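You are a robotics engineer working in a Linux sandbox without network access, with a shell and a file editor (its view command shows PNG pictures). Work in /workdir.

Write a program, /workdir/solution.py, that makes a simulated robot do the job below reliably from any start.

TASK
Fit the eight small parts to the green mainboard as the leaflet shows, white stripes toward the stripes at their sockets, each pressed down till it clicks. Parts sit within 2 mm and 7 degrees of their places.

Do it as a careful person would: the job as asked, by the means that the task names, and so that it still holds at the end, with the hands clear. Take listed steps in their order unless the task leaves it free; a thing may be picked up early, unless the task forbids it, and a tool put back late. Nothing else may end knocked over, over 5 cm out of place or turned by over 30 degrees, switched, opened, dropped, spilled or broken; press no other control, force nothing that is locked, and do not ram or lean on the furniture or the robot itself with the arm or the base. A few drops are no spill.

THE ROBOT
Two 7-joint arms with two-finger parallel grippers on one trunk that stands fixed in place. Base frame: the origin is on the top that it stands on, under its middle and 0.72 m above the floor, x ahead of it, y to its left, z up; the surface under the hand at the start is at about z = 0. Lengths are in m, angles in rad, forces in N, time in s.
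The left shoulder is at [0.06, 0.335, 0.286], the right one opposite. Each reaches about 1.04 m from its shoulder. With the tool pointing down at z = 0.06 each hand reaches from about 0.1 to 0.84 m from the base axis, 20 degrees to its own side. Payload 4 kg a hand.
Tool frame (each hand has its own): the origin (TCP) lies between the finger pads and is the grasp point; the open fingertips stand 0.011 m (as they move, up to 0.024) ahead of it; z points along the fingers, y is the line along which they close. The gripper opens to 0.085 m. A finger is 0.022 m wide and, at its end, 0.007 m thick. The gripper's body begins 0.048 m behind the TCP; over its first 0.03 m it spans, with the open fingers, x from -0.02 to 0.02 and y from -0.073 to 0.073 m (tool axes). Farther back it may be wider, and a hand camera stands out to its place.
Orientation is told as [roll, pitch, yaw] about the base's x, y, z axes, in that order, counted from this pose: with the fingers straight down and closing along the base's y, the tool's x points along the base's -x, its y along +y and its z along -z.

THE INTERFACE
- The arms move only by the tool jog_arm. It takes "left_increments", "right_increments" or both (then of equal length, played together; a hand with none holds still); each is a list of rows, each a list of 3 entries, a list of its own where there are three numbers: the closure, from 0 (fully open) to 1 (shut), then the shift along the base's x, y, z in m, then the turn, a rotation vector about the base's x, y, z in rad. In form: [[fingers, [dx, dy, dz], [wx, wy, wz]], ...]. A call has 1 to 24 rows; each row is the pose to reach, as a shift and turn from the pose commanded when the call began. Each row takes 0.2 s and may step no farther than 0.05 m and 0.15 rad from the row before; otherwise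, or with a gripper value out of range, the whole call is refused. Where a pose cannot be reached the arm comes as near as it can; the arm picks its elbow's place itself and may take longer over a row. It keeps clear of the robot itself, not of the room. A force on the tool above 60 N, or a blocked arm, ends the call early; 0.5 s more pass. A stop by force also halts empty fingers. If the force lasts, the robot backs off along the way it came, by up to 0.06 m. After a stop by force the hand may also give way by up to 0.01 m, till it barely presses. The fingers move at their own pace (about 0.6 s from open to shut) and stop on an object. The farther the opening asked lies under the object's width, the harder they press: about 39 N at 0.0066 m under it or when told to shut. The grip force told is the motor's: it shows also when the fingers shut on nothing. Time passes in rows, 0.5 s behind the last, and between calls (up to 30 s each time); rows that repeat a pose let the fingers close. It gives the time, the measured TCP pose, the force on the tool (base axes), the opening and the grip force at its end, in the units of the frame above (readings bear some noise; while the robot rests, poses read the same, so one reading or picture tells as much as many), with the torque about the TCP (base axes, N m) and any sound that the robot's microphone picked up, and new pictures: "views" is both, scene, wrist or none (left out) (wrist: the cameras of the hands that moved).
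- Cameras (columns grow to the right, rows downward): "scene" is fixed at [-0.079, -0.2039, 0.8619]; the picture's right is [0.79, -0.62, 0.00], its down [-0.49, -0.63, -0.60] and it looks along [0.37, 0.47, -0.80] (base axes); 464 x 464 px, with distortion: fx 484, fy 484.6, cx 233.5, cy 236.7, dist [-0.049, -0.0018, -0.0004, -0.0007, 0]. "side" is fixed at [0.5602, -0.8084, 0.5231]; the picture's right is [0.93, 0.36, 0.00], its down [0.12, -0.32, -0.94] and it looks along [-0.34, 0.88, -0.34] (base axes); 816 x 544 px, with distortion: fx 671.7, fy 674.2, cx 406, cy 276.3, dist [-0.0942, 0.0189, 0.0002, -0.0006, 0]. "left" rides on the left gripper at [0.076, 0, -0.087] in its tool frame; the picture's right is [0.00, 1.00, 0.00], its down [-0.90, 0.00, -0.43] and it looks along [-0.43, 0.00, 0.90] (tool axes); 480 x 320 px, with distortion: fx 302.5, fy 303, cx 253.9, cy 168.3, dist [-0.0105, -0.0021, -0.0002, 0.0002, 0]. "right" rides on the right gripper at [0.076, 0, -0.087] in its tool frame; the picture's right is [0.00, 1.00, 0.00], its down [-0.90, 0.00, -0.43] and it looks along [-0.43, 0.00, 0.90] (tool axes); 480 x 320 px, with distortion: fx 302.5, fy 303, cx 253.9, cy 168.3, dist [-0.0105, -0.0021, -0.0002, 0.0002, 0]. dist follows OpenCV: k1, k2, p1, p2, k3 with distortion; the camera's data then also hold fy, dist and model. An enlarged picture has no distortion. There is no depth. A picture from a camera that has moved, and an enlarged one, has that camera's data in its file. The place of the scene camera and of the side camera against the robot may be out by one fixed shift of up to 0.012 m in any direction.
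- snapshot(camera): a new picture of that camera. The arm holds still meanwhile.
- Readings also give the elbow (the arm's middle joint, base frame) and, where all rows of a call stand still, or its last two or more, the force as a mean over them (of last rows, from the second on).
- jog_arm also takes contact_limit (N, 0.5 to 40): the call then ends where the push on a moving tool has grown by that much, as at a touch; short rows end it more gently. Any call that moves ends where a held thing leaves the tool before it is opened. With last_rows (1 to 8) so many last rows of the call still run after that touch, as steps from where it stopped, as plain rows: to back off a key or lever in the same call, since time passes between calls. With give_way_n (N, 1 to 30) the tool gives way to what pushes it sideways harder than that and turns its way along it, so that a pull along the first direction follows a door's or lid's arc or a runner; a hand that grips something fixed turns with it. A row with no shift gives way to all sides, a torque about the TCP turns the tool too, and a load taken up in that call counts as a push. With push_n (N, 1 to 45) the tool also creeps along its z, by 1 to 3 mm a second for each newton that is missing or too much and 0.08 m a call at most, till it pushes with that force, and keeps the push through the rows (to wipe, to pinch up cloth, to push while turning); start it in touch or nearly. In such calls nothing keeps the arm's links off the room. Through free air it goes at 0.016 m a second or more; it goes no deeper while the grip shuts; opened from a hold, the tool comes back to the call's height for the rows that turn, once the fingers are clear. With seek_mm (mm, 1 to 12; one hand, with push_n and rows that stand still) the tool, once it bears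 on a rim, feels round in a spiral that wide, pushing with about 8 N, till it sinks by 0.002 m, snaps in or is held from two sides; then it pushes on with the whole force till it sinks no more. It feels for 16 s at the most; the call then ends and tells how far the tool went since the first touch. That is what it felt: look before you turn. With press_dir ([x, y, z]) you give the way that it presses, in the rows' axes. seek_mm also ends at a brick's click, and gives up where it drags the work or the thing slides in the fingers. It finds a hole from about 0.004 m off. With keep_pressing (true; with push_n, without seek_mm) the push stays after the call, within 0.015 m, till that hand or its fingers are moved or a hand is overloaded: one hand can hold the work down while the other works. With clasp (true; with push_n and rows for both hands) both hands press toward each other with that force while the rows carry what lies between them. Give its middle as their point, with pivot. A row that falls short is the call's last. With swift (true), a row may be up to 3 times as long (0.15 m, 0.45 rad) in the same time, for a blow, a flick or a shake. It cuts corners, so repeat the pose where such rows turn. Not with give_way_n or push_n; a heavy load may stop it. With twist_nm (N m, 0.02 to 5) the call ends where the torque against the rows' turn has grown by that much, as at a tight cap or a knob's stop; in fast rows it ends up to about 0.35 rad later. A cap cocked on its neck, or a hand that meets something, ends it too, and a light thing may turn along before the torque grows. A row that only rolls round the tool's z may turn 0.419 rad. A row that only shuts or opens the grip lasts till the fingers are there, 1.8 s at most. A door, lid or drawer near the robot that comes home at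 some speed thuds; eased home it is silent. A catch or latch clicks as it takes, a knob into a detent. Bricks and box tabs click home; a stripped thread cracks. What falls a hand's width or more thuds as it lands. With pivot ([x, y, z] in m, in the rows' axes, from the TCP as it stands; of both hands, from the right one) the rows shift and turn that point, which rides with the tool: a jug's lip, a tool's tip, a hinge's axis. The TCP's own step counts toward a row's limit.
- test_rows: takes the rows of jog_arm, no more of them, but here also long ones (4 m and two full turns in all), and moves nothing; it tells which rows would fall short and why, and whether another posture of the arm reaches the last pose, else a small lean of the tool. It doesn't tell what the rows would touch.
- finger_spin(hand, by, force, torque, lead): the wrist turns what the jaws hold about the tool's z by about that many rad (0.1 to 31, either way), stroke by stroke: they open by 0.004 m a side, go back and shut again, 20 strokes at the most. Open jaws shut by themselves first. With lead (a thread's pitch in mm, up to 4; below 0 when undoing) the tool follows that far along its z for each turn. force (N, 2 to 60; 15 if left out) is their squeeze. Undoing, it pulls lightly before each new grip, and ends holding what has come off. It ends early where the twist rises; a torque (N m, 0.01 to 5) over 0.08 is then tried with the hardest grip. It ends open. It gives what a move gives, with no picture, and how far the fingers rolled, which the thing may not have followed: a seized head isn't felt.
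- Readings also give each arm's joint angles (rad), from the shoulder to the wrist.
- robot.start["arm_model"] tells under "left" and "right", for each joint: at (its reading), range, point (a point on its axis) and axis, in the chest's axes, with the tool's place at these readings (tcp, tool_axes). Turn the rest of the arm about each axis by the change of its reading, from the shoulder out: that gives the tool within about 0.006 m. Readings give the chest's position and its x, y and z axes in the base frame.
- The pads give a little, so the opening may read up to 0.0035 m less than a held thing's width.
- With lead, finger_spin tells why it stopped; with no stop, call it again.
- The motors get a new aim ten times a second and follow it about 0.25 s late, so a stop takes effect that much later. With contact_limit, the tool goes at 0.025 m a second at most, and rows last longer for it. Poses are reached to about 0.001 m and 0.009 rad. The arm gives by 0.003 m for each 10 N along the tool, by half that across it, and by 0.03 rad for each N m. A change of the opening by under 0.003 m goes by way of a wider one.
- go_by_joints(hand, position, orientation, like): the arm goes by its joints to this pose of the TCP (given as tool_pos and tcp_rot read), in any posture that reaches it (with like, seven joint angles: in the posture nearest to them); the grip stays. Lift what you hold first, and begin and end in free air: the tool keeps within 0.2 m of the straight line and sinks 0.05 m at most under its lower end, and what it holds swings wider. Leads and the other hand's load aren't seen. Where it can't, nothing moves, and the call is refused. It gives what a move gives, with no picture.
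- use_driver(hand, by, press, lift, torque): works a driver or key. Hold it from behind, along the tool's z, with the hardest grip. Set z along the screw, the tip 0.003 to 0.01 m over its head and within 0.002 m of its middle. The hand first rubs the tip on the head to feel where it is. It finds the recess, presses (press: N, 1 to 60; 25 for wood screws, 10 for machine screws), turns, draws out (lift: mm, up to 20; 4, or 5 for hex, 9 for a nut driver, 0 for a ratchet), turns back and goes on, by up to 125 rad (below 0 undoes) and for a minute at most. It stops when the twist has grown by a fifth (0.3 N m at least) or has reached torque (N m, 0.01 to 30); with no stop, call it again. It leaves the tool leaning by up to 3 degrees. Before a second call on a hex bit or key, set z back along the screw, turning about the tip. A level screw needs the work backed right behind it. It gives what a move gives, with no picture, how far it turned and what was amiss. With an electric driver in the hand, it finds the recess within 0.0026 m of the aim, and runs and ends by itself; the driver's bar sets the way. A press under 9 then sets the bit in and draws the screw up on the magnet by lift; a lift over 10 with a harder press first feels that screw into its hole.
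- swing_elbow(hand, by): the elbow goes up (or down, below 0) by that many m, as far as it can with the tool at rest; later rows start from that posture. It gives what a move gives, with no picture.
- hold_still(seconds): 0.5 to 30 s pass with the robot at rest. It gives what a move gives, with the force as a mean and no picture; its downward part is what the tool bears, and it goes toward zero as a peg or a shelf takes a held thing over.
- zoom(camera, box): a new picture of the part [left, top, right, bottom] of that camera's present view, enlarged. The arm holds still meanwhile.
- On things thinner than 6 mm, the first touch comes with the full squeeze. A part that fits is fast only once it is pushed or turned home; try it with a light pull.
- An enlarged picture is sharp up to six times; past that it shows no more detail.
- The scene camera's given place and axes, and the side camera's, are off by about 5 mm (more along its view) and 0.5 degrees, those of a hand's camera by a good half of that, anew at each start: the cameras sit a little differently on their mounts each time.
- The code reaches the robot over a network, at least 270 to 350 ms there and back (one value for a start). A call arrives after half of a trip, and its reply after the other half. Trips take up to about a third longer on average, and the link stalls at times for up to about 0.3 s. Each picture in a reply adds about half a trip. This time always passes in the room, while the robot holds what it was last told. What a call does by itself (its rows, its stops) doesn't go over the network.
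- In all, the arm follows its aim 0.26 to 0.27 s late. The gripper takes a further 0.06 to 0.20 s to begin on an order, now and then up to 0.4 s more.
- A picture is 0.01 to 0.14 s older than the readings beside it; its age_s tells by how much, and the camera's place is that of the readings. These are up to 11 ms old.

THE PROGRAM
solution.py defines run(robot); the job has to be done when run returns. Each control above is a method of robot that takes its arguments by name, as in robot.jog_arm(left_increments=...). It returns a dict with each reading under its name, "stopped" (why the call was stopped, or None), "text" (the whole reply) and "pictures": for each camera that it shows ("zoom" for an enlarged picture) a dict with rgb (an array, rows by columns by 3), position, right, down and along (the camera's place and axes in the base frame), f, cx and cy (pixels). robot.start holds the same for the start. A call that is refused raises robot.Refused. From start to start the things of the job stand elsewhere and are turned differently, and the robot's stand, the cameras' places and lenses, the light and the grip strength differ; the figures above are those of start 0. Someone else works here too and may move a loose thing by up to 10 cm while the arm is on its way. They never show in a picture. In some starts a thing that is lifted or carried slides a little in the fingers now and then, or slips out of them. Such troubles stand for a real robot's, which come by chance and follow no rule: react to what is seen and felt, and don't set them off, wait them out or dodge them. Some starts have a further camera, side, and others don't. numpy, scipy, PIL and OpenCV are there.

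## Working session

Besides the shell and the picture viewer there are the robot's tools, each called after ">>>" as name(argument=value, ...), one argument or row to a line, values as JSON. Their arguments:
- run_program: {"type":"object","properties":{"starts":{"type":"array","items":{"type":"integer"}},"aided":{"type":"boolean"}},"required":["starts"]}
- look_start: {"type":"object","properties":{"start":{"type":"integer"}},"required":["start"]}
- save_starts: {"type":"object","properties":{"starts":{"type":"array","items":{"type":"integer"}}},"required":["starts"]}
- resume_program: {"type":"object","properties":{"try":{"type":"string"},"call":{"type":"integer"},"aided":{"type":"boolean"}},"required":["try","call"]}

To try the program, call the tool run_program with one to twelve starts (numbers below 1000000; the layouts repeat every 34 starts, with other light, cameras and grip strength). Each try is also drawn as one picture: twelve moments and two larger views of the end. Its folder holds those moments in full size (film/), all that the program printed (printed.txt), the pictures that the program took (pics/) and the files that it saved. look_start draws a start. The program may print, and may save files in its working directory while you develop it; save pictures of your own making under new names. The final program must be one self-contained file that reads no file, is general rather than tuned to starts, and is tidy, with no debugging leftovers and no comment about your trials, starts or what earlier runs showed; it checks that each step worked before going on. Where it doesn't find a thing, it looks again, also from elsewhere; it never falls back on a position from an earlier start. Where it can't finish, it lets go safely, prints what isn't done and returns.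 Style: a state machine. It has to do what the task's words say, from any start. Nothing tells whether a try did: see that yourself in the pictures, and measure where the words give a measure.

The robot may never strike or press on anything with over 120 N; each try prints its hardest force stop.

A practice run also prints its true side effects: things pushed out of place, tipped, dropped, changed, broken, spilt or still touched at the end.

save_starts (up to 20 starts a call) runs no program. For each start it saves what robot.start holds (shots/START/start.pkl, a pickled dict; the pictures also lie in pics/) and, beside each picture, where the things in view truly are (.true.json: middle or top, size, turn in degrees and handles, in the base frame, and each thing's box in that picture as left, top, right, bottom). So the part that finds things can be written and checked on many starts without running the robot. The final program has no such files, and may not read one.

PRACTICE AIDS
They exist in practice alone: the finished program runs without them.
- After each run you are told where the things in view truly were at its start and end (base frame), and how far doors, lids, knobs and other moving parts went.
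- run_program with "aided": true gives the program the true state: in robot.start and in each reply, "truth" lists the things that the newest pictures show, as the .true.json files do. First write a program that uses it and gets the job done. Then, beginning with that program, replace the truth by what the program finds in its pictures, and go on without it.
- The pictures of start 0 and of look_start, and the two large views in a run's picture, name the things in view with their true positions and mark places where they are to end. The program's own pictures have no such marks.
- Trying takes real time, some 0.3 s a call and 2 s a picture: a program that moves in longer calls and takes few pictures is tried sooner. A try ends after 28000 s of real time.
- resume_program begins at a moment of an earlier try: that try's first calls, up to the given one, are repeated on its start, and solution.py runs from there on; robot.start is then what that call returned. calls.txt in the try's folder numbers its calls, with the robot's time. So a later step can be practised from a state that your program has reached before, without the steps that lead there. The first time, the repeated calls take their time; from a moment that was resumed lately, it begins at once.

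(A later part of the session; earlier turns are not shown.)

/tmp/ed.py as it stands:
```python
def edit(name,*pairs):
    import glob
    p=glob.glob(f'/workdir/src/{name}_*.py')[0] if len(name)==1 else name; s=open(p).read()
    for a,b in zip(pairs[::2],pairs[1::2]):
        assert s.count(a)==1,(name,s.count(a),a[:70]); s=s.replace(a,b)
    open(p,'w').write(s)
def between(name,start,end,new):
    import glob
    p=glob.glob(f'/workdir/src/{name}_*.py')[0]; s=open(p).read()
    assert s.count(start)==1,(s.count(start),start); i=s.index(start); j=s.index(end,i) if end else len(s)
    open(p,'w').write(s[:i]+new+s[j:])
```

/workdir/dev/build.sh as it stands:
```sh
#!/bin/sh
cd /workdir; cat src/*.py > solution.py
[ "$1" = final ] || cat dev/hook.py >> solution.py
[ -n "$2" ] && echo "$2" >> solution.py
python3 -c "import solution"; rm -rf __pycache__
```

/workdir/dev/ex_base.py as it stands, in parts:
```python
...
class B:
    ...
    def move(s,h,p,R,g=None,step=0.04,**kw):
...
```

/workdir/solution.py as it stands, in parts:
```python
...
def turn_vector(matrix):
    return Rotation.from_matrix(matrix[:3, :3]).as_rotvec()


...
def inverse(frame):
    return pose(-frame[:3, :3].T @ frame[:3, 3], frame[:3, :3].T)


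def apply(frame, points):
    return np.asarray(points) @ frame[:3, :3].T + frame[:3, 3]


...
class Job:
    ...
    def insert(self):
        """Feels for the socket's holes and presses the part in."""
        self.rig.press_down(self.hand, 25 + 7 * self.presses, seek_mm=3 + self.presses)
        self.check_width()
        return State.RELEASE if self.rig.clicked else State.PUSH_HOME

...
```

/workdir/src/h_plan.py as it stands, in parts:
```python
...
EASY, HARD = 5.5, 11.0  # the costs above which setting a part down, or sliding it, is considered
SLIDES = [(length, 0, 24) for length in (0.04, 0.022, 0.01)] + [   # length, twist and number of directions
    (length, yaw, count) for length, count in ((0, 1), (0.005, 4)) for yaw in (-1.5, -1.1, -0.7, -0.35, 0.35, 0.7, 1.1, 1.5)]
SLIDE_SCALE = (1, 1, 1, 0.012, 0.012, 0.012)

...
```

```bash
cd /workdir && cat src/j_job.py | head -330
```

```text
# ---------------------------------------------------------------- the job

FOUND, SHOWN = 0.3, 0.22    # the agreement that finds a thing, and that confirms an expected one
HOVER = 0.007               # the pins' height over the socket at the last look
MOST_SETBACKS = 36          # for one socket
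SETBACKS_TO_RENEW = 10      # after so many, everything is measured afresh
STATIONS = ((0, -0.02), (-0.22, 0), (0.17, 0), (-0.1, -0.15), (0.1, -0.15), (-0.1, 0.11), (0.1, 0.11),
            (-0.26, -0.17), (-0.28, 0.15), (0.25, -0.17), (0.26, 0.13), (-0.37, 0), (0, -0.26))

State = enum.Enum("State", "FIND_BOARD PARK CALIBRATE SURVEY CHOOSE REACH SLIDE GRASP LIFT CARRY "
                           "ALIGN INSERT PUSH_HOME RELEASE CHECK SET_DOWN REFIND RECOVER FINISH DONE")


def level_distance(first, second):
    return np.linalg.norm((first - second)[:2])


class Job:
    """The state machine: each state is the method of its name and returns the next state."""

    def __init__(self, robot):
        self.rig, self.bench = Rig(robot), Bench()
        self.hand = None            # the hand at work; the other one is parked
        self.calibrated = set()
        self.move = None            # the transfer under way
        self.held = None            # the pose of its part in the tool frame, while it is held
        self.taken_at = None        # the tool's pose when it gripped the part
        self.lost_near = []         # where to look first for a part that has gone
        self.strayed = set()        # the kinds of which a part may lie anywhere and any way up
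        self.renewals = 0           # how often all was measured afresh for this socket
        self.surveyed = False       # whether the whole table has been looked over
        self.presses = 0
        self.setbacks, self.shunned, self.false_spots = 0, [], []

    def run(self):
        state = State.FIND_BOARD
        while state is not State.DONE:
            try:
                state = getattr(self, state.name.lower())()
            except (Setback, self.rig.robot.Refused, ArithmeticError, LookupError, ValueError, TypeError) as setback:
                print(f"{state.name}: {setback}")
                self.setbacks += 1
                if self.move is not None:
                    self.shunned.append((self.move.hand, self.move.grip.family))
                if state is State.FINISH or self.setbacks > MOST_SETBACKS + 3:
                    state = State.DONE
                else:
                    state = State.RECOVER
        self.report()

    def report(self):
        left = [SOCKETS[socket][0].name for socket in self.open_sockets()]
        print("Not fitted: " + ", ".join(left) if left else "All eight parts are fitted.")

    # What is left to do.

    def open_sockets(self, kind=None):
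        return [socket for socket, row in enumerate(SOCKETS)
                if socket not in self.bench.seated and kind in (None, row[0])]

    def loose(self, kind):
        return [part for part in self.bench.loose if part.kind is kind]

    def wanted(self, kind):
        """How many loose things of a kind there should be."""
        return 1 if kind is HOLDER else len(self.open_sockets(kind))

    def missing(self, kinds):
        return any(len(self.loose(kind)) < self.wanted(kind) for kind in kinds)

    # Moving the arms.

    def blocks_now(self, hand):
        return self.bench.standing_blocks() + arm_blocks(other_hand(hand), self.rig.joints(other_hand(hand)))

    def travel(self, hand, joints, opening=None):
        """Takes an arm to a posture along a free route, with the fingers at this opening on arrival."""
        rig = self.rig
        if opening is not None and opening < rig.opening(hand) - 0.002:
            rig.set_opening(hand, opening)
        balls = hand_balls(round(rig.opening(hand), 3))
        if self.held is not None:
            balls = np.vstack([balls, load_balls(self.move.part.kind, self.held)])
        low = self.bench.low_blocks() if self.bench.board is not None else []
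        path = route(hand, rig.joints(hand), joints, balls, self.blocks_now(hand), low)
        if path is None:
            raise NoRoute("there is no free route")
        rig.follow(hand, path)
        if opening is not None and opening > rig.opening(hand) + 0.002:
            rig.set_opening(hand, opening)

    def employ(self, hand):
        """Makes this the hand at work and parks the other."""
        if self.hand not in (None, hand):
            self.travel(self.hand, self.bench.parking[self.hand])
        self.hand = hand

    def look_at(self, hand, target, distances, unlike=()):
        """Points a hand's camera at a target, turned unlike the given tool poses; tells if it can."""
        cost, joints = viewpoints(hand, target, distances, self.bench.tall_blocks(hand))
        if not len(cost):
            return False
        cost = cost + 0.35 * swing(joints, self.rig.joints(hand))
        tools = forward(hand, joints)[2]
        for tool in unlike:
            cosine = (np.einsum("nij,ij->n", tools[:, :3, :3], tool[:3, :3]) - 1) / 2
            cost += 2.5 * np.exp(2 * (cosine - 1)) + np.exp(12 * (tools[:, 2, :3] @ tool[2, :3] - 1))
        self.employ(hand)
        for row in np.argsort(cost)[:30:10]:
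            with contextlib.suppress(NoRoute):
                self.travel(hand, joints[row], FULL_OPENING)
                return True
        return False

    def withdraw(self):
        """Takes the hand up and back to its stand-off."""
        tool = self.rig.aim[self.hand]
        if self.rig.jog(self.hand, [shifted(tool, RISE * Z), stand_off(tool)], pace=0.012):
            raise Setback("the hand was stopped on its way up")

    # Looking.

    def hidden(self, view, point):
        """Whether a point is out of the picture or behind the robot or something tall."""
        arms = [item for hand in HANDS for item in arm_blocks(hand, self.rig.joints(hand))
                if gap(view.eye[None], 0, [item]) > 0]
        rays = unit(point + 0.009 * np.array([X, -X, Y, -Y]) @ view.frame[:3, :3].T - view.eye)
        return (not view.holds(view.project(point), 0.012 / view.pixel_size(point))
                or not sight_is_clear(view.eye, point + 0.01 * Z, self.bench.standing_blocks() + arms)
                or np.isfinite(cast_scene(view.cover, view.eye, rays)[0]).any())

    def identify(self, camera, kind, place, hints=()):
        """Looks closely at a place for a part of a kind; notes what it finds and returns it if it is that."""
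        bench, strayed = self.bench, kind in self.strayed
        view = self.rig.zoom(camera, place, kind.shape.radius + 0.016)
        others = bench.bodies() + [(part.kind.rough, part.frame) for part in bench.loose
                                   if view.offset(place, part.centre) > 0.016]
        hints = list(hints) + [shifted(bench.seat(socket), share * kind.plug * Z) for socket in self.open_sockets(kind)
                               for share in (0.1, 0.6) if view.offset(place, bench.seat(socket)[:3, 3]) < 0.03]
        part = Part(kind, *locate_part(view, kind, place, bench.grounds(place), others, strayed, hints))
        if kind is RELAY and part.agreement > FOUND and bench.beside_board(part.centre) > 0:
            holder = Part(HOLDER, *locate_part(view, HOLDER, place, [0.0], others, False))
            part = max(part, holder, key=lambda option: option.agreement)
        if part.agreement < FOUND + 0.1 * (part.kind is HOLDER) or (
                not strayed and bench.beside_board(part.centre) < 0.4 * part.kind.shape.size.min()):
            self.false_spots.append((kind, place))
            return None
        rivals = [other for other in bench.loose if level_distance(other.centre, part.centre) < 0.012]
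        if any(other.agreement > part.agreement for other in rivals):
            return None
        bench.loose = [other for other in bench.loose if other not in rivals] + [part]
        if len(self.loose(part.kind)) > self.wanted(part.kind):
            bench.loose.remove(self.loose(part.kind)[0])
        return part if part in self.loose(kind) else None

    def worth_a_look(self, view, kind, place, around):
        """Whether a spot of a kind's colour may be a part that is missing, or one moved close to `around`."""
        bench = self.bench
        if any(kind is other and level_distance(place, spot) < 0.015 for other, spot in self.false_spots):
            return False
        if any(view.offset(place, part.centre) < part.kind.shape.radius for part in bench.loose
               if kind is not RELAY or part.kind is not HOLDER):
            return False
        on_table = bench.beside_board(place) > (0.003 if kind.plain else -0.009)
        if self.missing([kind]):
            return on_table or kind in self.strayed
        close = around is not None and level_distance(place, around) < 0.07
        return close and on_table and kind is not HOLDER and self.wanted(kind) > 0

    def take_stock(self, camera, around=None):
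        """Brings the list of loose parts up to date with a new picture; `around` is a place just examined."""
        bench, view = self.bench, self.rig.snapshot(camera)
        screens = [(LEAFLET, bench.leaflet)]
        seen = [spot for spot in spots(view, bench.board, bench.bodies(), screens) if not self.hidden(view, spot[1])]
        for part in list(bench.loose):
            there = any(kind is part.kind and view.offset(place, part.centre) < 0.6 * kind.shape.radius
                        for kind, place in seen)
            examined = around is not None and level_distance(part.centre, around) < 0.015
            if not (there or examined or part.kind is HOLDER or self.hidden(view, part.centre)):
                bench.loose.remove(part)
                self.identify(camera, part.kind, part.centre, [part.frame])
        for kind, place in seen:
            if self.worth_a_look(view, kind, place, around):
                self.identify(camera, kind, place)

    def register(self, camera):
        """Corrects a fixed camera's pose so that it sees the board where the board is."""
        view = self.rig.zoom(camera, self.bench.board[:3, 3], 0.14)
        frame, agreement = refit_board(view, self.bench.board, 0.04, self.bench.fitted_bodies())
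        if agreement > FOUND:
            error = apply(frame, BOARD.centre) - apply(self.bench.board, BOARD.centre)
            self.rig.mount[camera] = shifted(view.frame, -error)
        return agreement > FOUND

    def check_width(self):
        if abs(self.rig.opening(self.hand) - self.move.grip.width) > 0.003:
            raise Setback(f"the {self.move.part.kind.name} has left its place in the fingers")

    def look_in_hand(self):
        """Measures how the part sits in the fingers; returns the picture that showed it."""
        rig, kind = self.rig, self.move.part.kind
        self.check_width()
        tool = rig.tool(self.hand)
        view = rig.zoom(self.hand, apply(tool @ self.held, kind.shape.centre * (1, 1, 0.5)), kind.shape.radius + 0.014)
        held, agreement = locate_held(view, kind, tool, self.held, self.bench.bodies())
        if agreement < SHOWN:
            raise Setback(f"the {kind.name} is not seen where it should be in the fingers")
        self.held = held
        return view

    def is_seated(self, socket):
        """Whether the hand's camera shows the part in its seat, the right way round."""
        kind, seat = SOCKETS[socket][0], self.bench.seat(socket)
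        view = self.rig.zoom(self.hand, apply(seat, kind.shape.centre), kind.shape.radius + 0.012)
        others = [(BOARD, self.bench.board)] + self.bench.fitted_bodies(without=socket)
        frame, agreement = fit_edges([view], kind.shape, seat, slack_of([0.0015] * 3, [0.03] * 3), FINE, others)
        distance, angle = apart(frame, seat)
        return agreement > SHOWN and distance < 0.0025 and angle < 0.12

    # The states.

    def board_views(self):
        """Pictures in which to seek the board: the first ones, then new ones from elsewhere."""
        for camera in self.rig.fixed_cameras + list(HANDS):
            yield camera, self.rig.view(camera)
        for hand, y in (("right", 0.0), ("left", 0.5), ("right", 0.25), ("right", -0.3)):
            self.bench.parking = {name: self.rig.joints(name) for name in HANDS}
            self.hand = None
            if self.look_at(hand, np.array([0.28, y, 0]), [0.48]):
                for camera in [hand] + self.rig.fixed_cameras:
                    yield camera, self.rig.snapshot(camera)

    def find_board(self):
        for camera, view in self.board_views():
            guess, agreement = locate_board(view)
            if agreement > 0.2:
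                frame, agreement = refit_board(self.rig.zoom(camera, guess[:3, 3], 0.13), guess, 0.006)
                if agreement > FOUND:
                    self.bench.board = level(frame)
                    return State.PARK
        print("The mainboard was not found.")
        return State.DONE

    def park(self):
        """Finds the leaflet and clears both arms away from the board."""
        rig, bench = self.rig, self.bench
        bench.leaflet = locate_leaflet([rig.view(camera) for camera in rig.fixed_cameras], bench.board)[0]
        self.hand = None
        for hand in sorted(HANDS, key=lambda name: -level_distance(rig.tool(name)[:3, 3], bench.board[:3, 3])):
            bench.parking[hand] = parking_posture(hand, bench.standing_blocks(), bench.board, rig.joints(hand))
            self.travel(hand, bench.parking[hand])
        bench.leaflet = locate_leaflet([rig.snapshot(camera) for camera in rig.fixed_cameras], bench.board)[0]
        return State.CALIBRATE

    def calibrate(self):
        """Measures the board and the mount of a hand's camera from several sides."""
        rig, bench = self.rig, self.bench
        target = apply(bench.board, BOARD.centre)
        hand = self.move.hand if self.move else min(
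            HANDS, key=lambda name: abs(level_distance(SHOULDER[name], target) - 0.42))
        tools, sightings, views, guess = [], [], [], bench.board
        while True:
            if len(tools) > 8 or not self.look_at(hand, apply(guess, BOARD.centre),
                                                  [0.21, 0.26] if sightings else [0.3], tools):
                raise Setback(f"the {hand} hand's camera gave no agreeing views of the board")
            view = rig.snapshot(hand)
            tools.append(rig.tool(hand))
            span = 0.02 if sightings or self.calibrated else 0.06
            frame, agreement = refit_board(view, guess, span, bench.fitted_bodies())
            if agreement > FOUND:
                sightings.append((tools[-1], inverse(view.frame) @ frame))
                views.append(view)
                guess = level(frame)
            if len(sightings) == 4:
                mount, board, misfits = calibrate_mount(sightings, guess)
                if misfits.max() < len(tools):
                    break
                del sightings[misfits.argmax()], views[misfits.argmax()]
        rig.mount[hand], bench.board = mount, board
        first, self.move = not self.calibrated, None
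        self.calibrated.add(hand)
        if not first:
            return State.CHOOSE
        for view, (tool, _) in zip(views, sightings):
            view.frame = tool @ mount
        fixed = [rig.view(camera) for camera in rig.fixed_cameras if self.register(camera)]
        frame, agreement = locate_leaflet(fixed + views, board)
        if agreement > 0.1:
            bench.leaflet = frame
        return State.SURVEY

    def survey(self):
        """Looks over the table from one station after another: first for all parts, later for those that are due."""
        bench, kind = self.bench, SOCKETS[self.open_sockets()[0]][0]
        sought, self.surveyed = {kind} if self.surveyed else set(KINDS), True
        targets = [apply(bench.board, (x, y, 0.02)) for x, y in STATIONS]
        if self.lost_near:
            targets = self.lost_near + sorted(targets, key=lambda target: level_distance(target, self.lost_near[0]))
        self.false_spots, self.lost_near = [], []
        distances = [0.36, 0.3, 0.25] if self.setbacks % 2 == 0 else [0.27, 0.22]
        for target in targets:
            hands = sorted(self.calibrated, key=lambda name: name != self.hand) + list(set(HANDS) - self.calibrated)
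            if any(self.look_at(hand, target, distances) for hand in hands):
                self.take_stock(self.hand)
            if not self.missing(sought):
                return State.CHOOSE
        self.travel(self.hand, bench.parking[self.hand])
        for camera in self.rig.fixed_cameras:
            if self.missing(sought):
                self.take_stock(camera)
        if not self.loose(kind):
            self.setbacks += 2 * (kind in self.strayed)
            self.strayed.add(kind)
            raise Setback(f"no {kind.name} was found")
        return State.CHOOSE

    def choose(self):
        """Plans the next transfer, in the leaflet's order."""
        self.move, self.taken_at, sockets = None, None, self.open_sockets()
        if not sockets or self.setbacks > MOST_SETBACKS:
            return State.FINISH
        if self.setbacks > SETBACKS_TO_RENEW * (self.renewals + 1):
            self.renewals += 1
            self.bench.loose, self.calibrated, self.surveyed, self.shunned = [], set(), False, []
            return State.CALIBRATE
        kind = SOCKETS[sockets[0]][0]
        if not self.loose(kind) or self.lost_near and self.missing([kind]):
            return State.SURVEY
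        self.lost_near = []
        arms = {hand: (self.rig.joints(hand), OTHER_HAND_COST * ((hand != self.hand) + (hand not in self.calibrated)))
```

```bash
cd /workdir && cat src/j_job.py | tail -n +331; cat dev/plan0.py dev/rec1.py
```

```text
                for hand in HANDS}
        self.move = plan_transfer(self.bench, self.loose(kind), self.open_sockets(kind), arms, self.shunned)
        if self.move is None:
            self.lost_near = [self.loose(kind)[0].centre]
            self.bench.loose.remove(self.loose(kind)[0])
            raise Setback(f"no way was found to take the {kind.name}")
        return State.REACH if self.move.hand in self.calibrated else State.CALIBRATE

    def reach(self):
        """Goes to the stand-off and looks whether the part and its neighbours lie as planned."""
        move, bench = self.move, self.bench
        self.employ(move.hand)
        self.travel(move.hand, move.joints, move.grip.width + move.grip.spare)
        planned = move.part
        bench.loose.remove(planned)
        move.part = self.identify(move.hand, planned.kind, planned.centre, [planned.frame])
        before = list(bench.loose)
        self.false_spots = [spot for spot in self.false_spots if spot[0] is not planned.kind]
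        self.take_stock(move.hand, around=planned.centre)
        if move.part is None:
            self.lost_near = [planned.centre]
            raise Setback(f"the {planned.kind.name} is no longer where it was")
        if planned.kind.symmetric and apart(move.part.frame, planned.frame)[1] > 2.5:
            move.part.frame = move.part.frame @ pose(rotation=HALF_TURN)
        distance, angle = apart(move.part.frame, planned.frame)
        newcomers = [part for part in bench.loose if level_distance(part.centre, planned.centre) < 0.1
                     and all(level_distance(part.centre, other.centre) > 0.004 for other in before)]
        if distance > 0.004 or angle > 0.12 or newcomers or move.part not in bench.loose:
            self.setbacks += 0.5
            return State.CHOOSE
        return State.GRASP if move.grip.width else State.SLIDE

    def approach(self):
        """Takes the hand from the stand-off to just over the part; returns the tool's pose at the part."""
        target = self.move.part.frame @ self.move.grip.tool
        if self.rig.jog(self.hand, [stand_off(target), shifted(target, RISE * Z)], pace=0.012, contact_limit=5):
            raise Setback("the hand met something on its way to the part")
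        self.rig.settle(self.hand, shifted(target, RISE * Z), 1.2 * MM)
        return target

    def slide(self):
        """Presses lightly on the part and draws it along the table."""
        rig, hand, move = self.rig, self.hand, self.move
        self.taken_at = self.approach()
        if not rig.jog(hand, [shifted(rig.aim[hand], -(RISE + 0.006) * Z)], pace=0.0015, contact_limit=2):
            raise Setback(f"the fingertips did not touch the {move.part.kind.name}")
        start = move.part.centre
        step = np.r_[apply(move.goal, move.part.kind.shape.centre) - start, turn_vector(move.goal @ inverse(move.part.frame))]
        self.bench.slides.append((start, step))
        path = [nudged(rig.aim[hand], share * step, start) for share in (0.25, 0.5, 0.75, 1)]
        rig.jog(hand, path, pace=0.003, push_n=4, press_dir=[0, 0, -1])
        rig.aim[hand] = rig.tool(hand)
        self.withdraw()
        self.bench.loose.remove(move.part)
        self.setbacks += 0.5
        return State.REFIND

    def grasp(self):
        """Comes down over the part, feeling its way, and shuts the fingers."""
        rig, hand, move = self.rig, self.hand, self.move
        target, balls = self.approach(), hand_balls(move.grip.width)
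        on_table = (carried(target, balls)[:, 2] - balls[:, 3]).min() < 1.5 * MM
        across = unit(np.cross(target[:3, 1], Z))
        for tries_left in (3, 2, 1, 0):
            depth = rig.tool(hand)[2, 3] - target[2, 3] + 1.2 * MM * on_table
            rig.jog(hand, [shifted(rig.aim[hand], -depth * Z)], pace=0.0015, contact_limit=3)
            miss = rig.tool(hand)[:3, 3] - target[:3, 3]
            if abs(miss @ across) < (0.8 * MM if on_table else 2 * MM) or not tries_left:
                break
            rig.jog(hand, [shifted(rig.aim[hand], 0.003 * Z - 0.6 * miss * (1, 1, 0))])
        if miss[2] > 2.5 * MM:
            raise Setback("the fingers came down on something")
        if abs(miss @ across) > (1.8 * MM if on_table else 4 * MM):
            raise Setback("the hand does not get to its place")
        rig.set_opening(hand, 0)
        self.taken_at = rig.tool(hand)
        if abs(rig.opening(hand) - move.grip.width) > 2 * MM:
            raise Setback(f"the fingers did not close on the {move.part.kind.name} as planned")
        slip = (inverse(self.taken_at) @ target)[:3, 3] * (1, 0, 1)
        self.held = shifted(inverse(move.grip.tool), slip)
        self.bench.loose.remove(move.part)
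        return State.LIFT

    def lift(self):
        """Lifts the part, unless it proves to be fast in its socket, and looks how it is held."""
        rig, hand, move = self.rig, self.hand, self.move
        tool = rig.aim[hand]
        if rig.jog(hand, [shifted(tool, RISE * Z)], pace=0.002, contact_limit=5):
            for socket in self.open_sockets(move.part.kind):
                for seat in self.bench.seats(socket):
                    if alike(seat, move.part.frame, move.part.kind.plug + 0.003, 0.2):
                        move.socket, move.goal, self.presses = socket, seat, 0
                        return State.PUSH_HOME
            raise Setback(f"the {move.part.kind.name} did not come up with the hand")
        if rig.jog(hand, [stand_off(tool)], pace=0.012):
            raise Setback(f"the lift of the {move.part.kind.name} was stopped")
        view, kind = self.look_in_hand(), move.part.kind
        if move.socket is not None and seems_reversed(view, kind, rig.tool(hand) @ self.held, self.bench.bodies()):
            raise Setback(f"the {kind.name} seems to be the other way round")
        return State.CARRY

    def carry(self):
        """Takes the part to the stand-off over its goal."""
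        move, hand = self.move, self.hand
        tall, low = self.bench.tall_blocks(hand), self.bench.low_blocks()
        grips = [Grip(inverse(self.held), move.grip.width), move.grip]
        cost, joints = visit_costs(hand, move.part.kind, grips, move.goal, tall, low, TIGHT)
        cost = cost + 0.2 * swing(joints, self.rig.joints(hand)) + [[0], [1]]
        if not np.isfinite(cost).any():
            raise Setback("the goal cannot be reached with this grip")
        self.travel(hand, joints[np.unravel_index(cost.argmin(), cost.shape)])
        self.presses = 0
        return State.SET_DOWN if move.socket is None else State.ALIGN

    def align(self):
        """Hovers over the socket and sets the part true to it by what one picture shows of both."""
        rig, hand, bench, move = self.rig, self.hand, self.bench, self.move
        kind, seat = move.part.kind, move.goal
        for _ in range(4):
            hover = shifted(seat @ inverse(self.held), (kind.plug + HOVER) * Z)
            if rig.jog(hand, [hover], pace=0.012, contact_limit=5):
                raise Setback("the hand was stopped on its way to the socket")
            view = self.look_in_hand()
            others = bench.fitted_bodies() + [(kind.shape, rig.tool(hand) @ self.held)]
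            board, agreement = fit_edges([view], BOARD, bench.board, slack_of([0.001, 0.001, 0.0001], [0.0003] * 3),
                                         FINE, others)
            if agreement > FOUND:
                seat = board @ inverse(bench.board) @ move.goal
            target = seat @ inverse(self.held)
            balls = hand_balls(move.grip.width, TIGHT)
            if gap(carried(move.goal @ inverse(self.held), balls), balls[:, 3], bench.low_blocks()) < -1.0 * MM:
                raise Setback("the part sits so that the fingers would meet the board's fittings")
            distance, angle = apart(shifted(target, (kind.plug + HOVER) * Z), hover)
            if distance < 0.003 and angle < 0.08:
                break
        low_hover = shifted(target, (kind.plug + 0.003) * Z)
        if not rig.jog(hand, [low_hover], pace=0.003, contact_limit=4):
            rig.settle(hand, low_hover, 0.8 * MM)
        return State.INSERT

    def height_left(self):
        """How far the held part stands over its seat."""
        return (self.rig.tool(self.hand) @ self.held)[2, 3] - self.move.goal[2, 3]

    def insert(self):
        """Feels for the socket's holes and presses the part in."""
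        self.rig.press_down(self.hand, 25 + 7 * self.presses, seek_mm=3 + self.presses)
        self.check_width()
        return State.RELEASE if self.rig.clicked else State.PUSH_HOME

    def push_home(self):
        """Presses straight on a part whose pins are in; without a click a light pull tells whether it is fast."""
        rig, hand, kind = self.rig, self.hand, self.move.part.kind
        self.presses += 1
        if self.height_left() < kind.plug - 0.0015:
            rig.press_down(hand, min(20 + 8 * self.presses, 42))
            self.check_width()
            if rig.clicked:
                return State.RELEASE
        height = self.height_left()
        clear = shifted(rig.aim[hand], max(kind.plug + HOVER - height, 0.004) * Z)
        caught = rig.jog(hand, [clear], pace=0.001, contact_limit=5)
        if caught:
            return State.RELEASE if height < 0.0015 or self.presses >= 3 else State.PUSH_HOME
        if self.presses < 3:
            return State.ALIGN
        raise Setback(f"the {kind.name} does not go into its socket")

    def release(self):
        self.rig.set_opening(self.hand, self.move.grip.width + TIGHT)
        self.held = None
        self.withdraw()
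        return State.REFIND if self.move.socket is None else State.CHECK

    def refind(self):
        """Looks how a part that was set down or slid has come to rest."""
        kind = self.move.part.kind
        place = apply(self.move.goal, kind.shape.centre)
        self.strayed.add(kind)
        self.lost_near, self.setbacks = [place], self.setbacks + 0.5
        self.identify(self.hand, kind, place)
        return State.CHOOSE

    def check(self):
        """Confirms by picture that the part that clicked is in its seat."""
        socket = self.move.socket
        place = apply(self.bench.seat(socket), SOCKETS[socket][0].shape.centre)
        self.bench.seated.add(socket)
        if not (self.is_seated(socket) or self.look_at(self.hand, place, [0.2, 0.25], [self.rig.tool(self.hand)])
                and self.is_seated(socket)):
            self.bench.seated.remove(socket)
            self.lost_near = [place]
            raise Setback(f"the {SOCKETS[socket][0].name} is not seen in its seat")
        self.setbacks, self.renewals, self.shunned, self.strayed, self.bench.slides = 0, 0, [], set(), []
        return State.CHOOSE

    def set_down(self):
        """Lowers the part till it touches the table."""
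        rig, hand, move = self.rig, self.hand, self.move
        if self.presses == 0:
            self.look_in_hand()
        target = move.goal @ inverse(self.held)
        if not rig.jog(hand, [shifted(target, 0.008 * Z)], pace=0.012, contact_limit=4):
            rig.jog(hand, [shifted(target, -0.002 * Z)], pace=0.001, contact_limit=2)
        return State.RELEASE

    def recover(self):
        """Gets the hand free and empty after a setback."""
        rig, hand, move = self.rig, self.hand, self.move
        if self.taken_at is not None:
            self.strayed.add(move.part.kind)
        if self.bench.board is None:
            return State.FIND_BOARD
        if len(self.bench.parking) < len(HANDS) or hand is None:
            return State.PARK
        if self.held is not None and rig.opening(hand) > 0.003 and self.setbacks <= MOST_SETBACKS + 2:
            return self.put_aside()
        if self.held is not None:
            ends = np.array([rig.tool(hand)[:3, 3], move.part.centre]) * (1, 1, 0) + 0.02 * Z
            self.lost_near = [ends.mean(0), *ends] if level_distance(*ends) > 0.1 else [ends[0]]
            self.held = None
        if rig.closure[hand] == 1 and move is not None:
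            rig.set_opening(hand, max(rig.opening(hand), move.grip.width) + TIGHT)
        if rig.tool(hand)[2, 3] < 0.09:
            self.withdraw()
        return State.CHOOSE if self.calibrated else State.CALIBRATE

    def put_aside(self):
        """Turns the transfer under way into one that sets the held part down on the table."""
        rig, hand, move = self.rig, self.hand, self.move
        tool = rig.aim[hand]
        if tool[2, 3] < 0.1 and rig.jog(hand, [shifted(tool, RISE * Z), stand_off(tool)], pace=0.006, contact_limit=8):
            self.held = None
            raise Setback("the held part does not come free")
        move.socket, self.presses = None, 1
        place = resting_place(self.bench, hand, move.part, Grip(inverse(self.held), move.grip.width), rig.joints(hand))
        move.goal, joints = place or (self.taken_at @ self.held, move.joints)
        self.travel(hand, joints)
        return State.SET_DOWN

    def finish(self):
        """Looks over the whole board once more and takes the hands clear."""
        bench = self.bench
        if not self.open_sockets() and self.look_at(self.hand, apply(bench.board, BOARD.centre), [0.26, 0.32]):
            view = self.rig.snapshot(self.hand)
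            for socket in sorted(bench.seated):
                others = [(BOARD, bench.board)] + bench.fitted_bodies(without=socket)
                slack = slack_of([0.001] * 3, [0.02] * 3)
                agreement = fit_edges([view], SOCKETS[socket][0].rough, bench.seat(socket), slack, FINE[:2], others)[1]
                if agreement < SHOWN and not self.is_seated(socket):
                    print(f"The {SOCKETS[socket][0].name} clicked but is not clearly seen in its seat.")
        self.travel(self.hand, bench.parking[self.hand])
        return State.DONE


def run(robot):
    Job(robot).run()
from truth import *
g=load('a','b','c','d','e','f','g','h'); globals().update({k:v for k,v in g.items() if k[0]!='_' and k not in('board',)})
NAME={'driver module':DRIVER,'processor module':PROCESSOR,'plug-in relay':RELAY,'flat fuse':FUSE,'motor connector':MOTOR,'power connector':POWER}
def true_frame(t):
    k=NAME[t['name']]; R=turn(Z*np.radians(t['yaw']))@turn(X*np.radians(t['tilt']))
    p=np.array(t['centre'])-R@k.shape.centre; p[2]=-(k.shape.corners@R[2]).min(); return pose(p,R)
def start(i): return pickle.load(open(f'/workdir/shots/{i}/start.pkl','rb'))
def world(i):
    B=Bench(); b=board(i); B.board=pose(b,turn(-Z*np.pi/2)); B.loose.append(Part(HOLDER,B.board@pose((-.15,-.035,0))))
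    B.leaflet=B.board@pose((0,0.29-0.0965,0))@LEAN
    if i==4: B.leaflet=pose((0.57,0.363,0),turn(Z*np.radians(-95)))@pose((0,-0.0965,0))@LEAN
    for t in things(i):
        if t['name'] in NAME: B.loose.append(Part(NAME[t['name']],true_frame(t)))
        if t['name']=='mainboard leaflet': B.leaflet=pose(t['centre'][:2]+[0],turn(Z*np.radians(t['yaw'])))@pose((0,-0.0965,0))@LEAN
    return B
if __name__=='__main__':
  for i in map(int,sys.argv[1:]):
    B=world(i); t0=time.time(); out=f'{i} {B.board[:2,3]}:'; S=start(i); Q={h:np.array(S[h+'_joint angles']) for h in HANDS}
    def go(h,q,balls,tall=None):
        global out
        r=route(h,Q[h],q,balls,tall or B.tall_blocks(h),B.low_blocks()); Q[h]=q; out+='!R!' if r is None else '' if len(r)==1 else f'r{len(r)}'
    for h in HANDS:
        B.parking[h]=parking_posture(h,B.standing_blocks(),B.board,Q[h]); go(h,B.parking[h],hand_balls(.085),B.standing_blocks()+arm_blocks(other_hand(h),Q[other_hand(h)]))
    out+=str([len(viewpoints(h,B.board[:3,3]+.02*Z,(.22,.3),B.tall_blocks(h))[0]) for h in HANDS]); cur=None
    for n in range(14):
        todo=[s for s in range(8) if s not in B.seated and any(p.kind is SOCKETS[s][0] for p in B.loose)]
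        if not todo: break
        k=SOCKETS[todo[0]][0]; socks=[s for s in todo if SOCKETS[s][0] is k]
        m=plan_transfer(B,[p for p in B.loose if p.kind is k],socks,{h:(Q[h],OTHER_HAND_COST*(h!=cur)) for h in HANDS},[])
        if m is None: out+=f' !!!{k.name}{[p.centre[:2] for p in B.loose if p.kind is k]}'; B.loose=[p for p in B.loose if p.kind is not k]; continue
        p=m.part; ti=lambda F:round(np.degrees(np.arccos(-(F@m.grip.tool)[2,2])))
        out+=f" {k.name[:3]}:{m.hand[0]}{'xyz'[m.grip.family[0]] if m.grip.width else '~'}{ti(p.frame)}/{ti(m.goal)}={m.cost:.1f}{'S' if m.socket is None else ''}"
        if cur and cur!=m.hand: go(cur,B.parking[cur],hand_balls(.03))
        cur=m.hand; go(cur,m.joints,hand_balls(.03))
        c,j=visit_costs(cur,k,[m.grip],m.goal,B.tall_blocks(cur),B.low_blocks(p),TIGHT); go(cur,j[0,np.argmin(c[0]+.2*swing(j[0],Q[cur]))],np.vstack([hand_balls(m.grip.width),load_balls(k,inverse(m.grip.tool))]))
        if m.socket is None: p.frame=m.goal
        else: B.loose.remove(p); B.seated.add(m.socket)
    print(out,f'{time.time()-t0:.0f}s',flush=True)
from rec0 import *
def mk(i,k,s,xy,yaw,up,keep=None):
    B=world(i); S=start(i); Q={h:np.array(S[h+'_joint angles']) for h in HANDS}
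    for h in HANDS: B.parking[h]=parking_posture(h,B.standing_blocks(),B.board,Q[h]); Q[h]=B.parking[h]
    B.seated=set(range(s)); B.loose=[p for p in B.loose if p.kind is HOLDER or KINDS.index(p.kind)>KINDS.index(k)]
    rest=max(k.rests,key=lambda r:r[2,:3]@up); F=pose((*xy,0))@rest
    F=turned(F,k,np.radians(yaw)-math.atan2(F[1,0],F[0,0])); P=Part(k,F); B.loose.append(P); return B,Q,P,s
def settle(k,F):
    rest=max(k.rests,key=lambda r:r[2,:3]@F[2,:3]); c=apply(F,k.shape.centre)
    R=Rotation.align_vectors([Z],[F[:3,:3]@rest[2,:3]])[0].as_matrix()@F[:3,:3]
    p=c-R@k.shape.centre; p[2]=-(k.shape.corners@R[2]).min(); return pose(p,R)
def solve(B,Q,P,s,out=''):
    t=time.time(); ok=False
    for n in range(7):
        m=plan_transfer(B,[P],[s],{h:(Q[h],0) for h in HANDS},[])
        if m is None: break
        ti=lambda F:round(np.degrees(np.arccos(-(F@m.grip.tool)[2,2])))
        out+=f" {m.hand[0]}{'~' if not m.grip.width else 'F' if m.socket is not None else 'S'+str(stages_left(P.kind,m.goal))}[{ti(P.frame)}/{ti(m.goal)}]={m.cost:.0f}"
        if m.socket is not None: ok=True; break
        P.frame=settle(P.kind,m.goal)
    print('ok  ' if ok else 'FAIL',out,f'{time.time()-t:.0f}s',flush=True); return m
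if __name__=='__main__':
  if len(sys.argv)>1:
    for seed in range(int(sys.argv[1]),int(sys.argv[2])):
        i,B,Q,P,s,mode=case(seed); solve(B,Q,P,s,f'{seed} L{i} {mode} {P.kind.name[:3]} {(P.centre[:2]*1000).round()} up{P.frame[2,:3].round(1)}')
  else:
    solve(*mk(21,DRIVER,2,(.243,-.130),99,(0,.92,-.4)),'55a')
    solve(*mk(21,DRIVER,2,(.2427,-.1468),26,(1,0,0)),'55b')
    solve(*mk(13,MOTOR,6,(.409,.083),135,(0,1,0)),'47a')
    solve(*mk(13,MOTOR,6,(.409,.083),135,(0,-1,0)),'47b')
    solve(*mk(25,FUSE,5,(.151,.347),156,(0,1,0)),'59')
    i,B,Q,P,s,mode=case(1036); solve(B,Q,P,s,'1036')
```

```bash
cd /workdir && export OMP_NUM_THREADS=1 OPENBLAS_NUM_THREADS=1 && python3 - <<'E'
import sys; sys.path.insert(0,'dev'); from ed import *
between('h','SLIDES = [','SLIDE_SCALE =','''TWISTS = (-1.5, -1.1, -0.7, -0.35, 0.35, 0.7, 1.1, 1.5)
SLIDES = ([(length, 0, 24) for length in (0.04, 0.022, 0.01)]   # length, twist and number of directions
          + [(length, yaw, count) for length, count in ((0, 1), (0.005, 4)) for yaw in TWISTS])
''')
edit('j','''        step = np.r_[apply(move.goal, move.part.kind.shape.centre) - start, turn_vector(move.goal @ inverse(move.part.frame))]
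''','''        step = np.r_[apply(move.goal, move.part.kind.shape.centre) - start,
                     turn_vector(move.goal @ inverse(move.part.frame))]
''')
E
sed -n 286,300p src/h_plan.py; awk 'length>120 {print FILENAME": "FNR": "length}' src/*.py; dev/build.sh final; wc solution.py; ls shots | wc -l; ls shots/0
(timeout 550 python3 dev/plan0.py $(seq 0 16) > /tmp/p0a.txt 2>&1 &  timeout 550 python3 dev/plan0.py $(seq 17 33) > /tmp/p0b.txt 2>&1; wait); cat /tmp/p0a.txt /tmp/p0b.txt
```

```text
# ---------------------------------------------------------------- plans for moving a part

STAGING_COST, OTHER_HAND_COST, DEAD_END = 2.0, 0.7, 20.0
EASY, HARD = 5.5, 11.0  # the costs above which setting a part down, or sliding it, is considered
TWISTS = (-1.5, -1.1, -0.7, -0.35, 0.35, 0.7, 1.1, 1.5)
SLIDES = ([(length, 0, 24) for length in (0.04, 0.022, 0.01)]   # length, twist and number of directions
          + [(length, yaw, count) for length, count in ((0, 1), (0.005, 4)) for yaw in TWISTS])
SLIDE_SCALE = (1, 1, 1, 0.012, 0.012, 0.012)


@dataclasses.dataclass
class Transfer:
    cost: float
  2238  14121 116485 solution.py
34
pics
start.pkl
0 [0.255 0.205]:[2104, 1720] dri:lx10/10=1.6 dri:lx10/10=1.2 dri:ry30/30=3.2r2 pro:lx30/30=2.5r2 rel:lx10/10=0.6 fla:lx3/3=7.7S fla:lx47/40=4.6r2r2 mot:rx0/0=1.2r2 pow:rx0/0=0.2 5s
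1 [0.305 0.255]:[2428, 1587] dri:lx10/10=1.3 dri:lx10/10=0.5 dri:lx30/30=2.5r2r2 pro:lx10/10=1.2 rel:lx0/0=0.4 fla:lx47/40=4.9r2r3 mot:rx0/0=1.2r2 pow:rx0/0=0.4r2 5s
2 [0.255 0.305]:r2[2033, 1189] dri:lx20/20=1.7r2 dri:lx20/20=1.0 dri:rx0/0=1.9r2r2 pro:lx40/40=2.9r2r2 rel:lx20/20=0.8 fla:lx47/40=5.2 mot:lx30/30=1.4 pow:ry10/10=1.7r2r2 6s
3 [0.255 0.205]:[2182, 1759] dri:rx0/0=1.2r2 dri:rx0/0=0.3 dri:lx10/10=1.8r2 pro:rx0/0=1.3r2 rel:rx0/0=0.1 mot:rx0/0=0.6 pow:rx0/0=0.2 5s
4 [0.305 0.255]:r2[2320, 1525] dri:rx10/10=1.7r2 dri:lx0/0=2.1r2r2 dri:lx10/10=1.3 pro:rx0/0=1.3r2r2 rel:rx10/10=0.5 fla:lx47/40=5.3r2r2 mot:lx20/20=1.0 pow:lx20/20=1.0 4s
5 [0.205 0.055]:[2048, 2204] dri:rx0/0=1.2r2 dri:rx0/0=0.3 dri:rx20/20=1.1 pro:rx10/10=0.5 rel:rx0/0=0.2 fla:rx47/40=4.3 mot:ly10/10=2.5r2r2 pow:ry0/0=1.2r2 3s
6 [0.255 0.205]:[2205, 1759] dri:lx10/10=1.6 dri:ly30/30=2.3 dri:ly10/10=3.5 pro:lx30/30=1.4 rel:ly10/10=0.6 fla:rx7/7=9.3Sr2 fla:rx57/30=4.3r2 mot:rx0/0=0.4r2 pow:rx0/0=0.2 4s
7 [0.205 0.155]:[2020, 1883] dri:rx0/0=1.1r2 dri:rx0/0=0.2 dri:rx10/10=0.6 pro:lx20/20=3.7r2 rel:lx10/10=0.6 fla:lx23/23=9.9Sr2 fla:rx47/40=5.2r2r2 mot:rx10/10=0.8 pow:rx0/0=0.2 5s
8 [0.255 0.205]:r2[2182, 1759] dri:rx0/0=1.4r2 dri:rx10/10=0.5 dri:rx20/20=1.5 pro:ly40/40=4.9r2r2 rel:lx10/10=0.5 fla:lx23/23=9.2S fla:lx47/40=4.6r2r2 mot:rx0/0=1.2r2 pow:rx0/0=0.3 4s
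9 [0.205 0.355]:r2[1745, 643] dri:rx0/0=1.6r2 dri:ry20/20=1.7 dri:lx30/30=2.1r2r2 pro:lx40/40=2.1 rel:rx30/30=3.3r2r2 fla:lx3/3=9.1Sr2r2 fla:lx47/40=4.4r2 mot:lx40/40=1.9 pow:rx10/10=1.7r2 15s
10 [0.205 0.055]:[2028, 2184] dri:lx0/0=1.0r2 dri:rx0/0=1.3r2 dri:ry0/0=1.2 pro:rx0/0=0.2 rel:lx0/0=1.0r2 fla:lx57/30=4.3r2r2 mot:ly0/0=0.4 pow:rx0/0=1.3r2 4s
11 [0.205 0.055]:[2048, 2204] dri:rx0/0=1.2r2 dri:rx10/10=0.8 dri:rx20/20=1.0 pro:rx0/0=0.4 rel:rx20/20=0.9 fla:rx3/3=8.9S fla:rx47/40=4.7r2r2 mot:rx0/0=0.2 pow:rx0/0=0.3 5s
12 [0.205 0.155]:[2020, 1883] dri:rx0/0=1.2r2 dri:rx0/0=0.3 dri:ry20/20=1.9 pro:rx0/0=0.3 rel:ry10/10=0.7r2 fla:rx4/4=7.7S fla:rx56/50=6.9r2r3 mot:rx0/0=0.3 pow:ry20/20=1.2 6s
13 [0.255 0.305]:[2056, 1189] dri:lx20/20=1.8r2 dri:lx20/20=1.0 dri:ly20/20=2.7 pro:lx20/20=2.1 rel:lx20/20=0.9 fla:lx3/3=8.0S fla:lx47/40=4.8r2 mot:rx0/0=1.4r2r2 pow:ry30/30=1.8 4s
14 [0.255 0.205]:[2139, 1759] dri:rx0/0=1.2r2 dri:rx20/20=0.9 dri:rx10/10=1.4 pro:ly40/40=4.0r2r2 rel:ly10/10=0.7 fla:rx3/3=8.6Sr2 fla:rx47/40=4.5r2 mot:rx10/10=0.8 pow:rx0/0=0.2 5s
15 [0.305 0.255]:r2[2428, 1587] dri:lx10/10=1.4r2 dri:lx0/0=0.9 dri:lx20/20=1.7 pro:lx20/20=1.2 rel:lx0/0=0.6 fla:lx17/17=8.9S fla:lx47/40=4.5 mot:lx20/20=1.0 pow:rx10/10=1.7r2r2 4s
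16 [0.205 0.355]:[1722, 643] dri:lx20/20=2.6r2 dri:ly30/30=2.9 dri:lx20/20=4.6S dri:lx30/30=1.5 pro:ly30/30=4.1 rel:rx0/0=1.4r2 fla:l~40/40=2.4Sr2r2 fla:lx23/23=9.7S fla:lx47/40=4.6r2 mot:rx10/10=1.9r2 pow:rx10/10=0.9 10s
17 [0.255 0.205]:[2104, 1720] dri:rx10/10=1.5r2 dri:ry20/20=1.6 dri:ry10/10=1.9 pro:rx0/0=0.4r2 rel:ry0/0=0.4 fla:rx57/30=4.2 mot:rx0/0=0.2 pow:ry30/30=1.7 6s
18 [0.255 0.205]:[2182, 1759] dri:rx0/0=1.1r2 dri:rx10/10=0.4 dri:ry30/30=3.4r2 pro:ly40/40=4.1r2r2 rel:lx10/10=0.6 fla:rx3/3=8.7Sr2 fla:rx57/30=4.3r2 mot:rx0/0=0.5r2 pow:ry20/20=2.5r2 4s
19 [0.255 0.305]:r2[2033, 1189] dri:rx0/0=1.3r2 dri:lx20/20=1.8r2r2 dri:ly50/50=4.2r3 pro:ly50/50=3.8r2 rel:ry10/10=1.6r2r2r2 fla:lx3/3=9.8Sr2r2 fla:lx47/40=4.6r2 mot:rx0/0=1.5r2r2 pow:rx0/0=0.5r2r2 8s
20 [0.205 0.555]:[2550, 138] dri:lx0/0=1.0 dri:lx10/10=1.1 dri:ly20/20=1.7 pro:lx10/10=0.5 rel:ly30/30=1.4 fla:lx47/40=4.3 mot:ly20/20=1.0 pow:lx30/30=1.6r2 3s
21 [0.205 0.055]:r2r2[1993, 2157] dri:rx0/0=1.2r2 dri:rx0/0=0.2 dri:rx20/20=1.2 pro:rx0/0=0.4 rel:lx10/10=1.6r2r2 fla:lx3/3=7.4S fla:lx47/40=4.3r2 mot:lx0/0=0.3 pow:lx0/0=0.3 4s
22 [0.205 0.005]:r2[2095, 2197] dri:lx0/0=1.0 dri:rx0/0=1.2r2 dri:rx0/0=0.2 pro:rx0/0=0.3 rel:rx0/0=0.3 fla:r~32/32=1.7S fla:rx37/37=10.3Sr2 fla:rx57/30=4.1 mot:rx0/0=0.8r2 pow:lx0/0=1.0r2 6s
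23 [0.205 0.355]:[1722, 643] dri:lx30/30=2.1r2 dri:lx20/20=1.7 dri:ry20/20=3.2r2 pro:lx10/10=6.1Sr2r2 pro:lx40/40=1.8 rel:lx30/30=1.4 fla:lx47/40=4.8r3r3 mot:rx10/10=2.0r2r2 pow:ly60/60=4.6r2r2r2 12s
24 [0.205 0.355]:r2[1634, 643] dri:lx30/30=2.1r2 dri:lx30/30=1.4r2r2 dri:ly50/50=4.1 pro:lx40/40=2.6 rel:rx0/0=1.5r2r2 fla:lx47/40=5.7r2r2 mot:rx10/10=1.9r2r2 pow:rx10/10=0.9r2r2 7s
25 [0.205 0.055]:[2048, 2204] dri:rx0/0=1.2r2 dri:rx10/10=0.7 dri:rx10/10=0.7 pro:rx0/0=0.2 rel:ry0/0=0.4 fla:lx57/30=5.3r2 mot:rx0/0=1.3r2 pow:rx10/10=0.9 4s
26 [0.255 0.205]:[2182, 1759] dri:rx0/0=1.2r2 dri:rx0/0=0.3 dri:lx20/20=1.8r2 pro:lx40/40=2.7 rel:lx10/10=0.6 fla:lx3/3=7.7S fla:lx47/40=4.6r2 mot:rx0/0=1.3r2 pow:rx0/0=0.2 5s
27 [0.205 0.355]:[1722, 643] dri:rx0/0=1.6r2 dri:lx20/20=2.4r2 dri:ly50/50=4.3r2 pro:lx30/30=2.0 rel:lx30/30=1.2 fla:lx47/40=5.0 mot:rx10/10=1.7r2 pow:rx20/20=1.9 7s
28 [0.255 0.205]:[2160, 1759] dri:rx0/0=1.1r2 dri:rx10/10=0.6 dri:rx30/30=1.4r2 pro:rx10/10=2.1 rel:ry0/0=0.4 fla:lx47/40=6.6r2 mot:rx0/0=1.2r2 pow:rx0/0=0.3 5s
29 [0.255 0.205]:[2115, 1720] dri:rx10/10=1.5r2 dri:rx20/20=0.9r2 dri:lx40/40=5.4Sr2r2 dri:lx10/10=1.0 pro:lx30/30=1.5r2r2 rel:ly10/10=0.7 fla:lx13/13=8.9S fla:lx47/40=4.6r2r2 mot:rx0/0=1.2r2 pow:rx0/0=0.2 5s
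30 [0.205 0.255]:[1643, 1234] dri:rx0/0=1.2r2 dri:rx10/10=0.6 dri:ly40/40=4.2r2r2 pro:rx30/30=3.1r2r2 rel:rx0/0=0.2 fla:lx17/17=9.8Sr2r2 fla:lx47/40=4.5 mot:ry10/10=1.6r2 pow:rx0/0=0.4r2 5s
31 [0.305 0.255]:r2[2411, 1562] dri:lx10/10=1.4r2 dri:lx0/0=0.8 dri:rx10/10=1.7r2r2 pro:ly20/20=4.0r2r2 rel:rx10/10=1.7r2r2r2 fla:lx3/3=9.6Sr2r2 fla:lx47/40=4.6r2r2 mot:ly10/10=1.6 pow:lx20/20=0.9 5s
32 [0.255 0.205]:[2182, 1759] dri:rx0/0=1.1r2 dri:rx0/0=0.2 dri:ry10/10=1.3 pro:rx20/20=1.3r2 rel:rx0/0=0.3 fla:rx47/40=4.3 mot:rx0/0=0.3 pow:rx0/0=0.2 4s
33 [0.205 0.555]:[2550, 138] dri:lx0/0=1.0 dri:lx10/10=0.6 dri:lx0/0=1.2 pro:lx10/10=0.6 rel:ly30/30=1.8 fla:lx47/40=4.4r2 mot:lx30/30=3.4 pow:lx20/20=4.5S pow:ly30/30=1.4 7s
```

```bash
cd /workdir && export OMP_NUM_THREADS=1 OPENBLAS_NUM_THREADS=1 && timeout 400 python3 dev/rec1.py; python3 -m pyflakes solution.py 2>&1 | head; grep -n "open(\|pickle\|import " solution.py; tail -3 solution.py; df -h /workdir /tmp | cat
```

```text
ok   55a lS0[33/58]=5 lF[0/0]=0 1s
ok   55b lS0[23/54]=5 lF[0/0]=0 1s
ok   47a rS1[0/0]=8 rS0[30/50]=5 rF[10/10]=1 7s
ok   47b lS0[40/39]=5 rF[10/10]=1 2s
ok   59 r~[17/17]=1 r~[17/17]=1 lF[57/30]=5 2s
ok   1036 lS1[7/7]=10 rS0[43/48]=5 rF[0/0]=0 3s
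python3.13: No module named pyflakes
8:import contextlib
9:import dataclasses
10:import enum
11:import functools
12:import itertools
13:import math
15:import cv2
16:import numpy as np
17:from scipy.optimize import least_squares
18:from scipy.sparse.csgraph import dijkstra
19:from scipy.spatial import ConvexHull
20:from scipy.spatial.transform import Rotation

def run(robot):
    Job(robot).run()
Filesystem      Size  Used Avail Use% Mounted on
/dev/vda        252G  2.5G   79G   4% /
/dev/vda        252G  2.5G   79G   4% /
```

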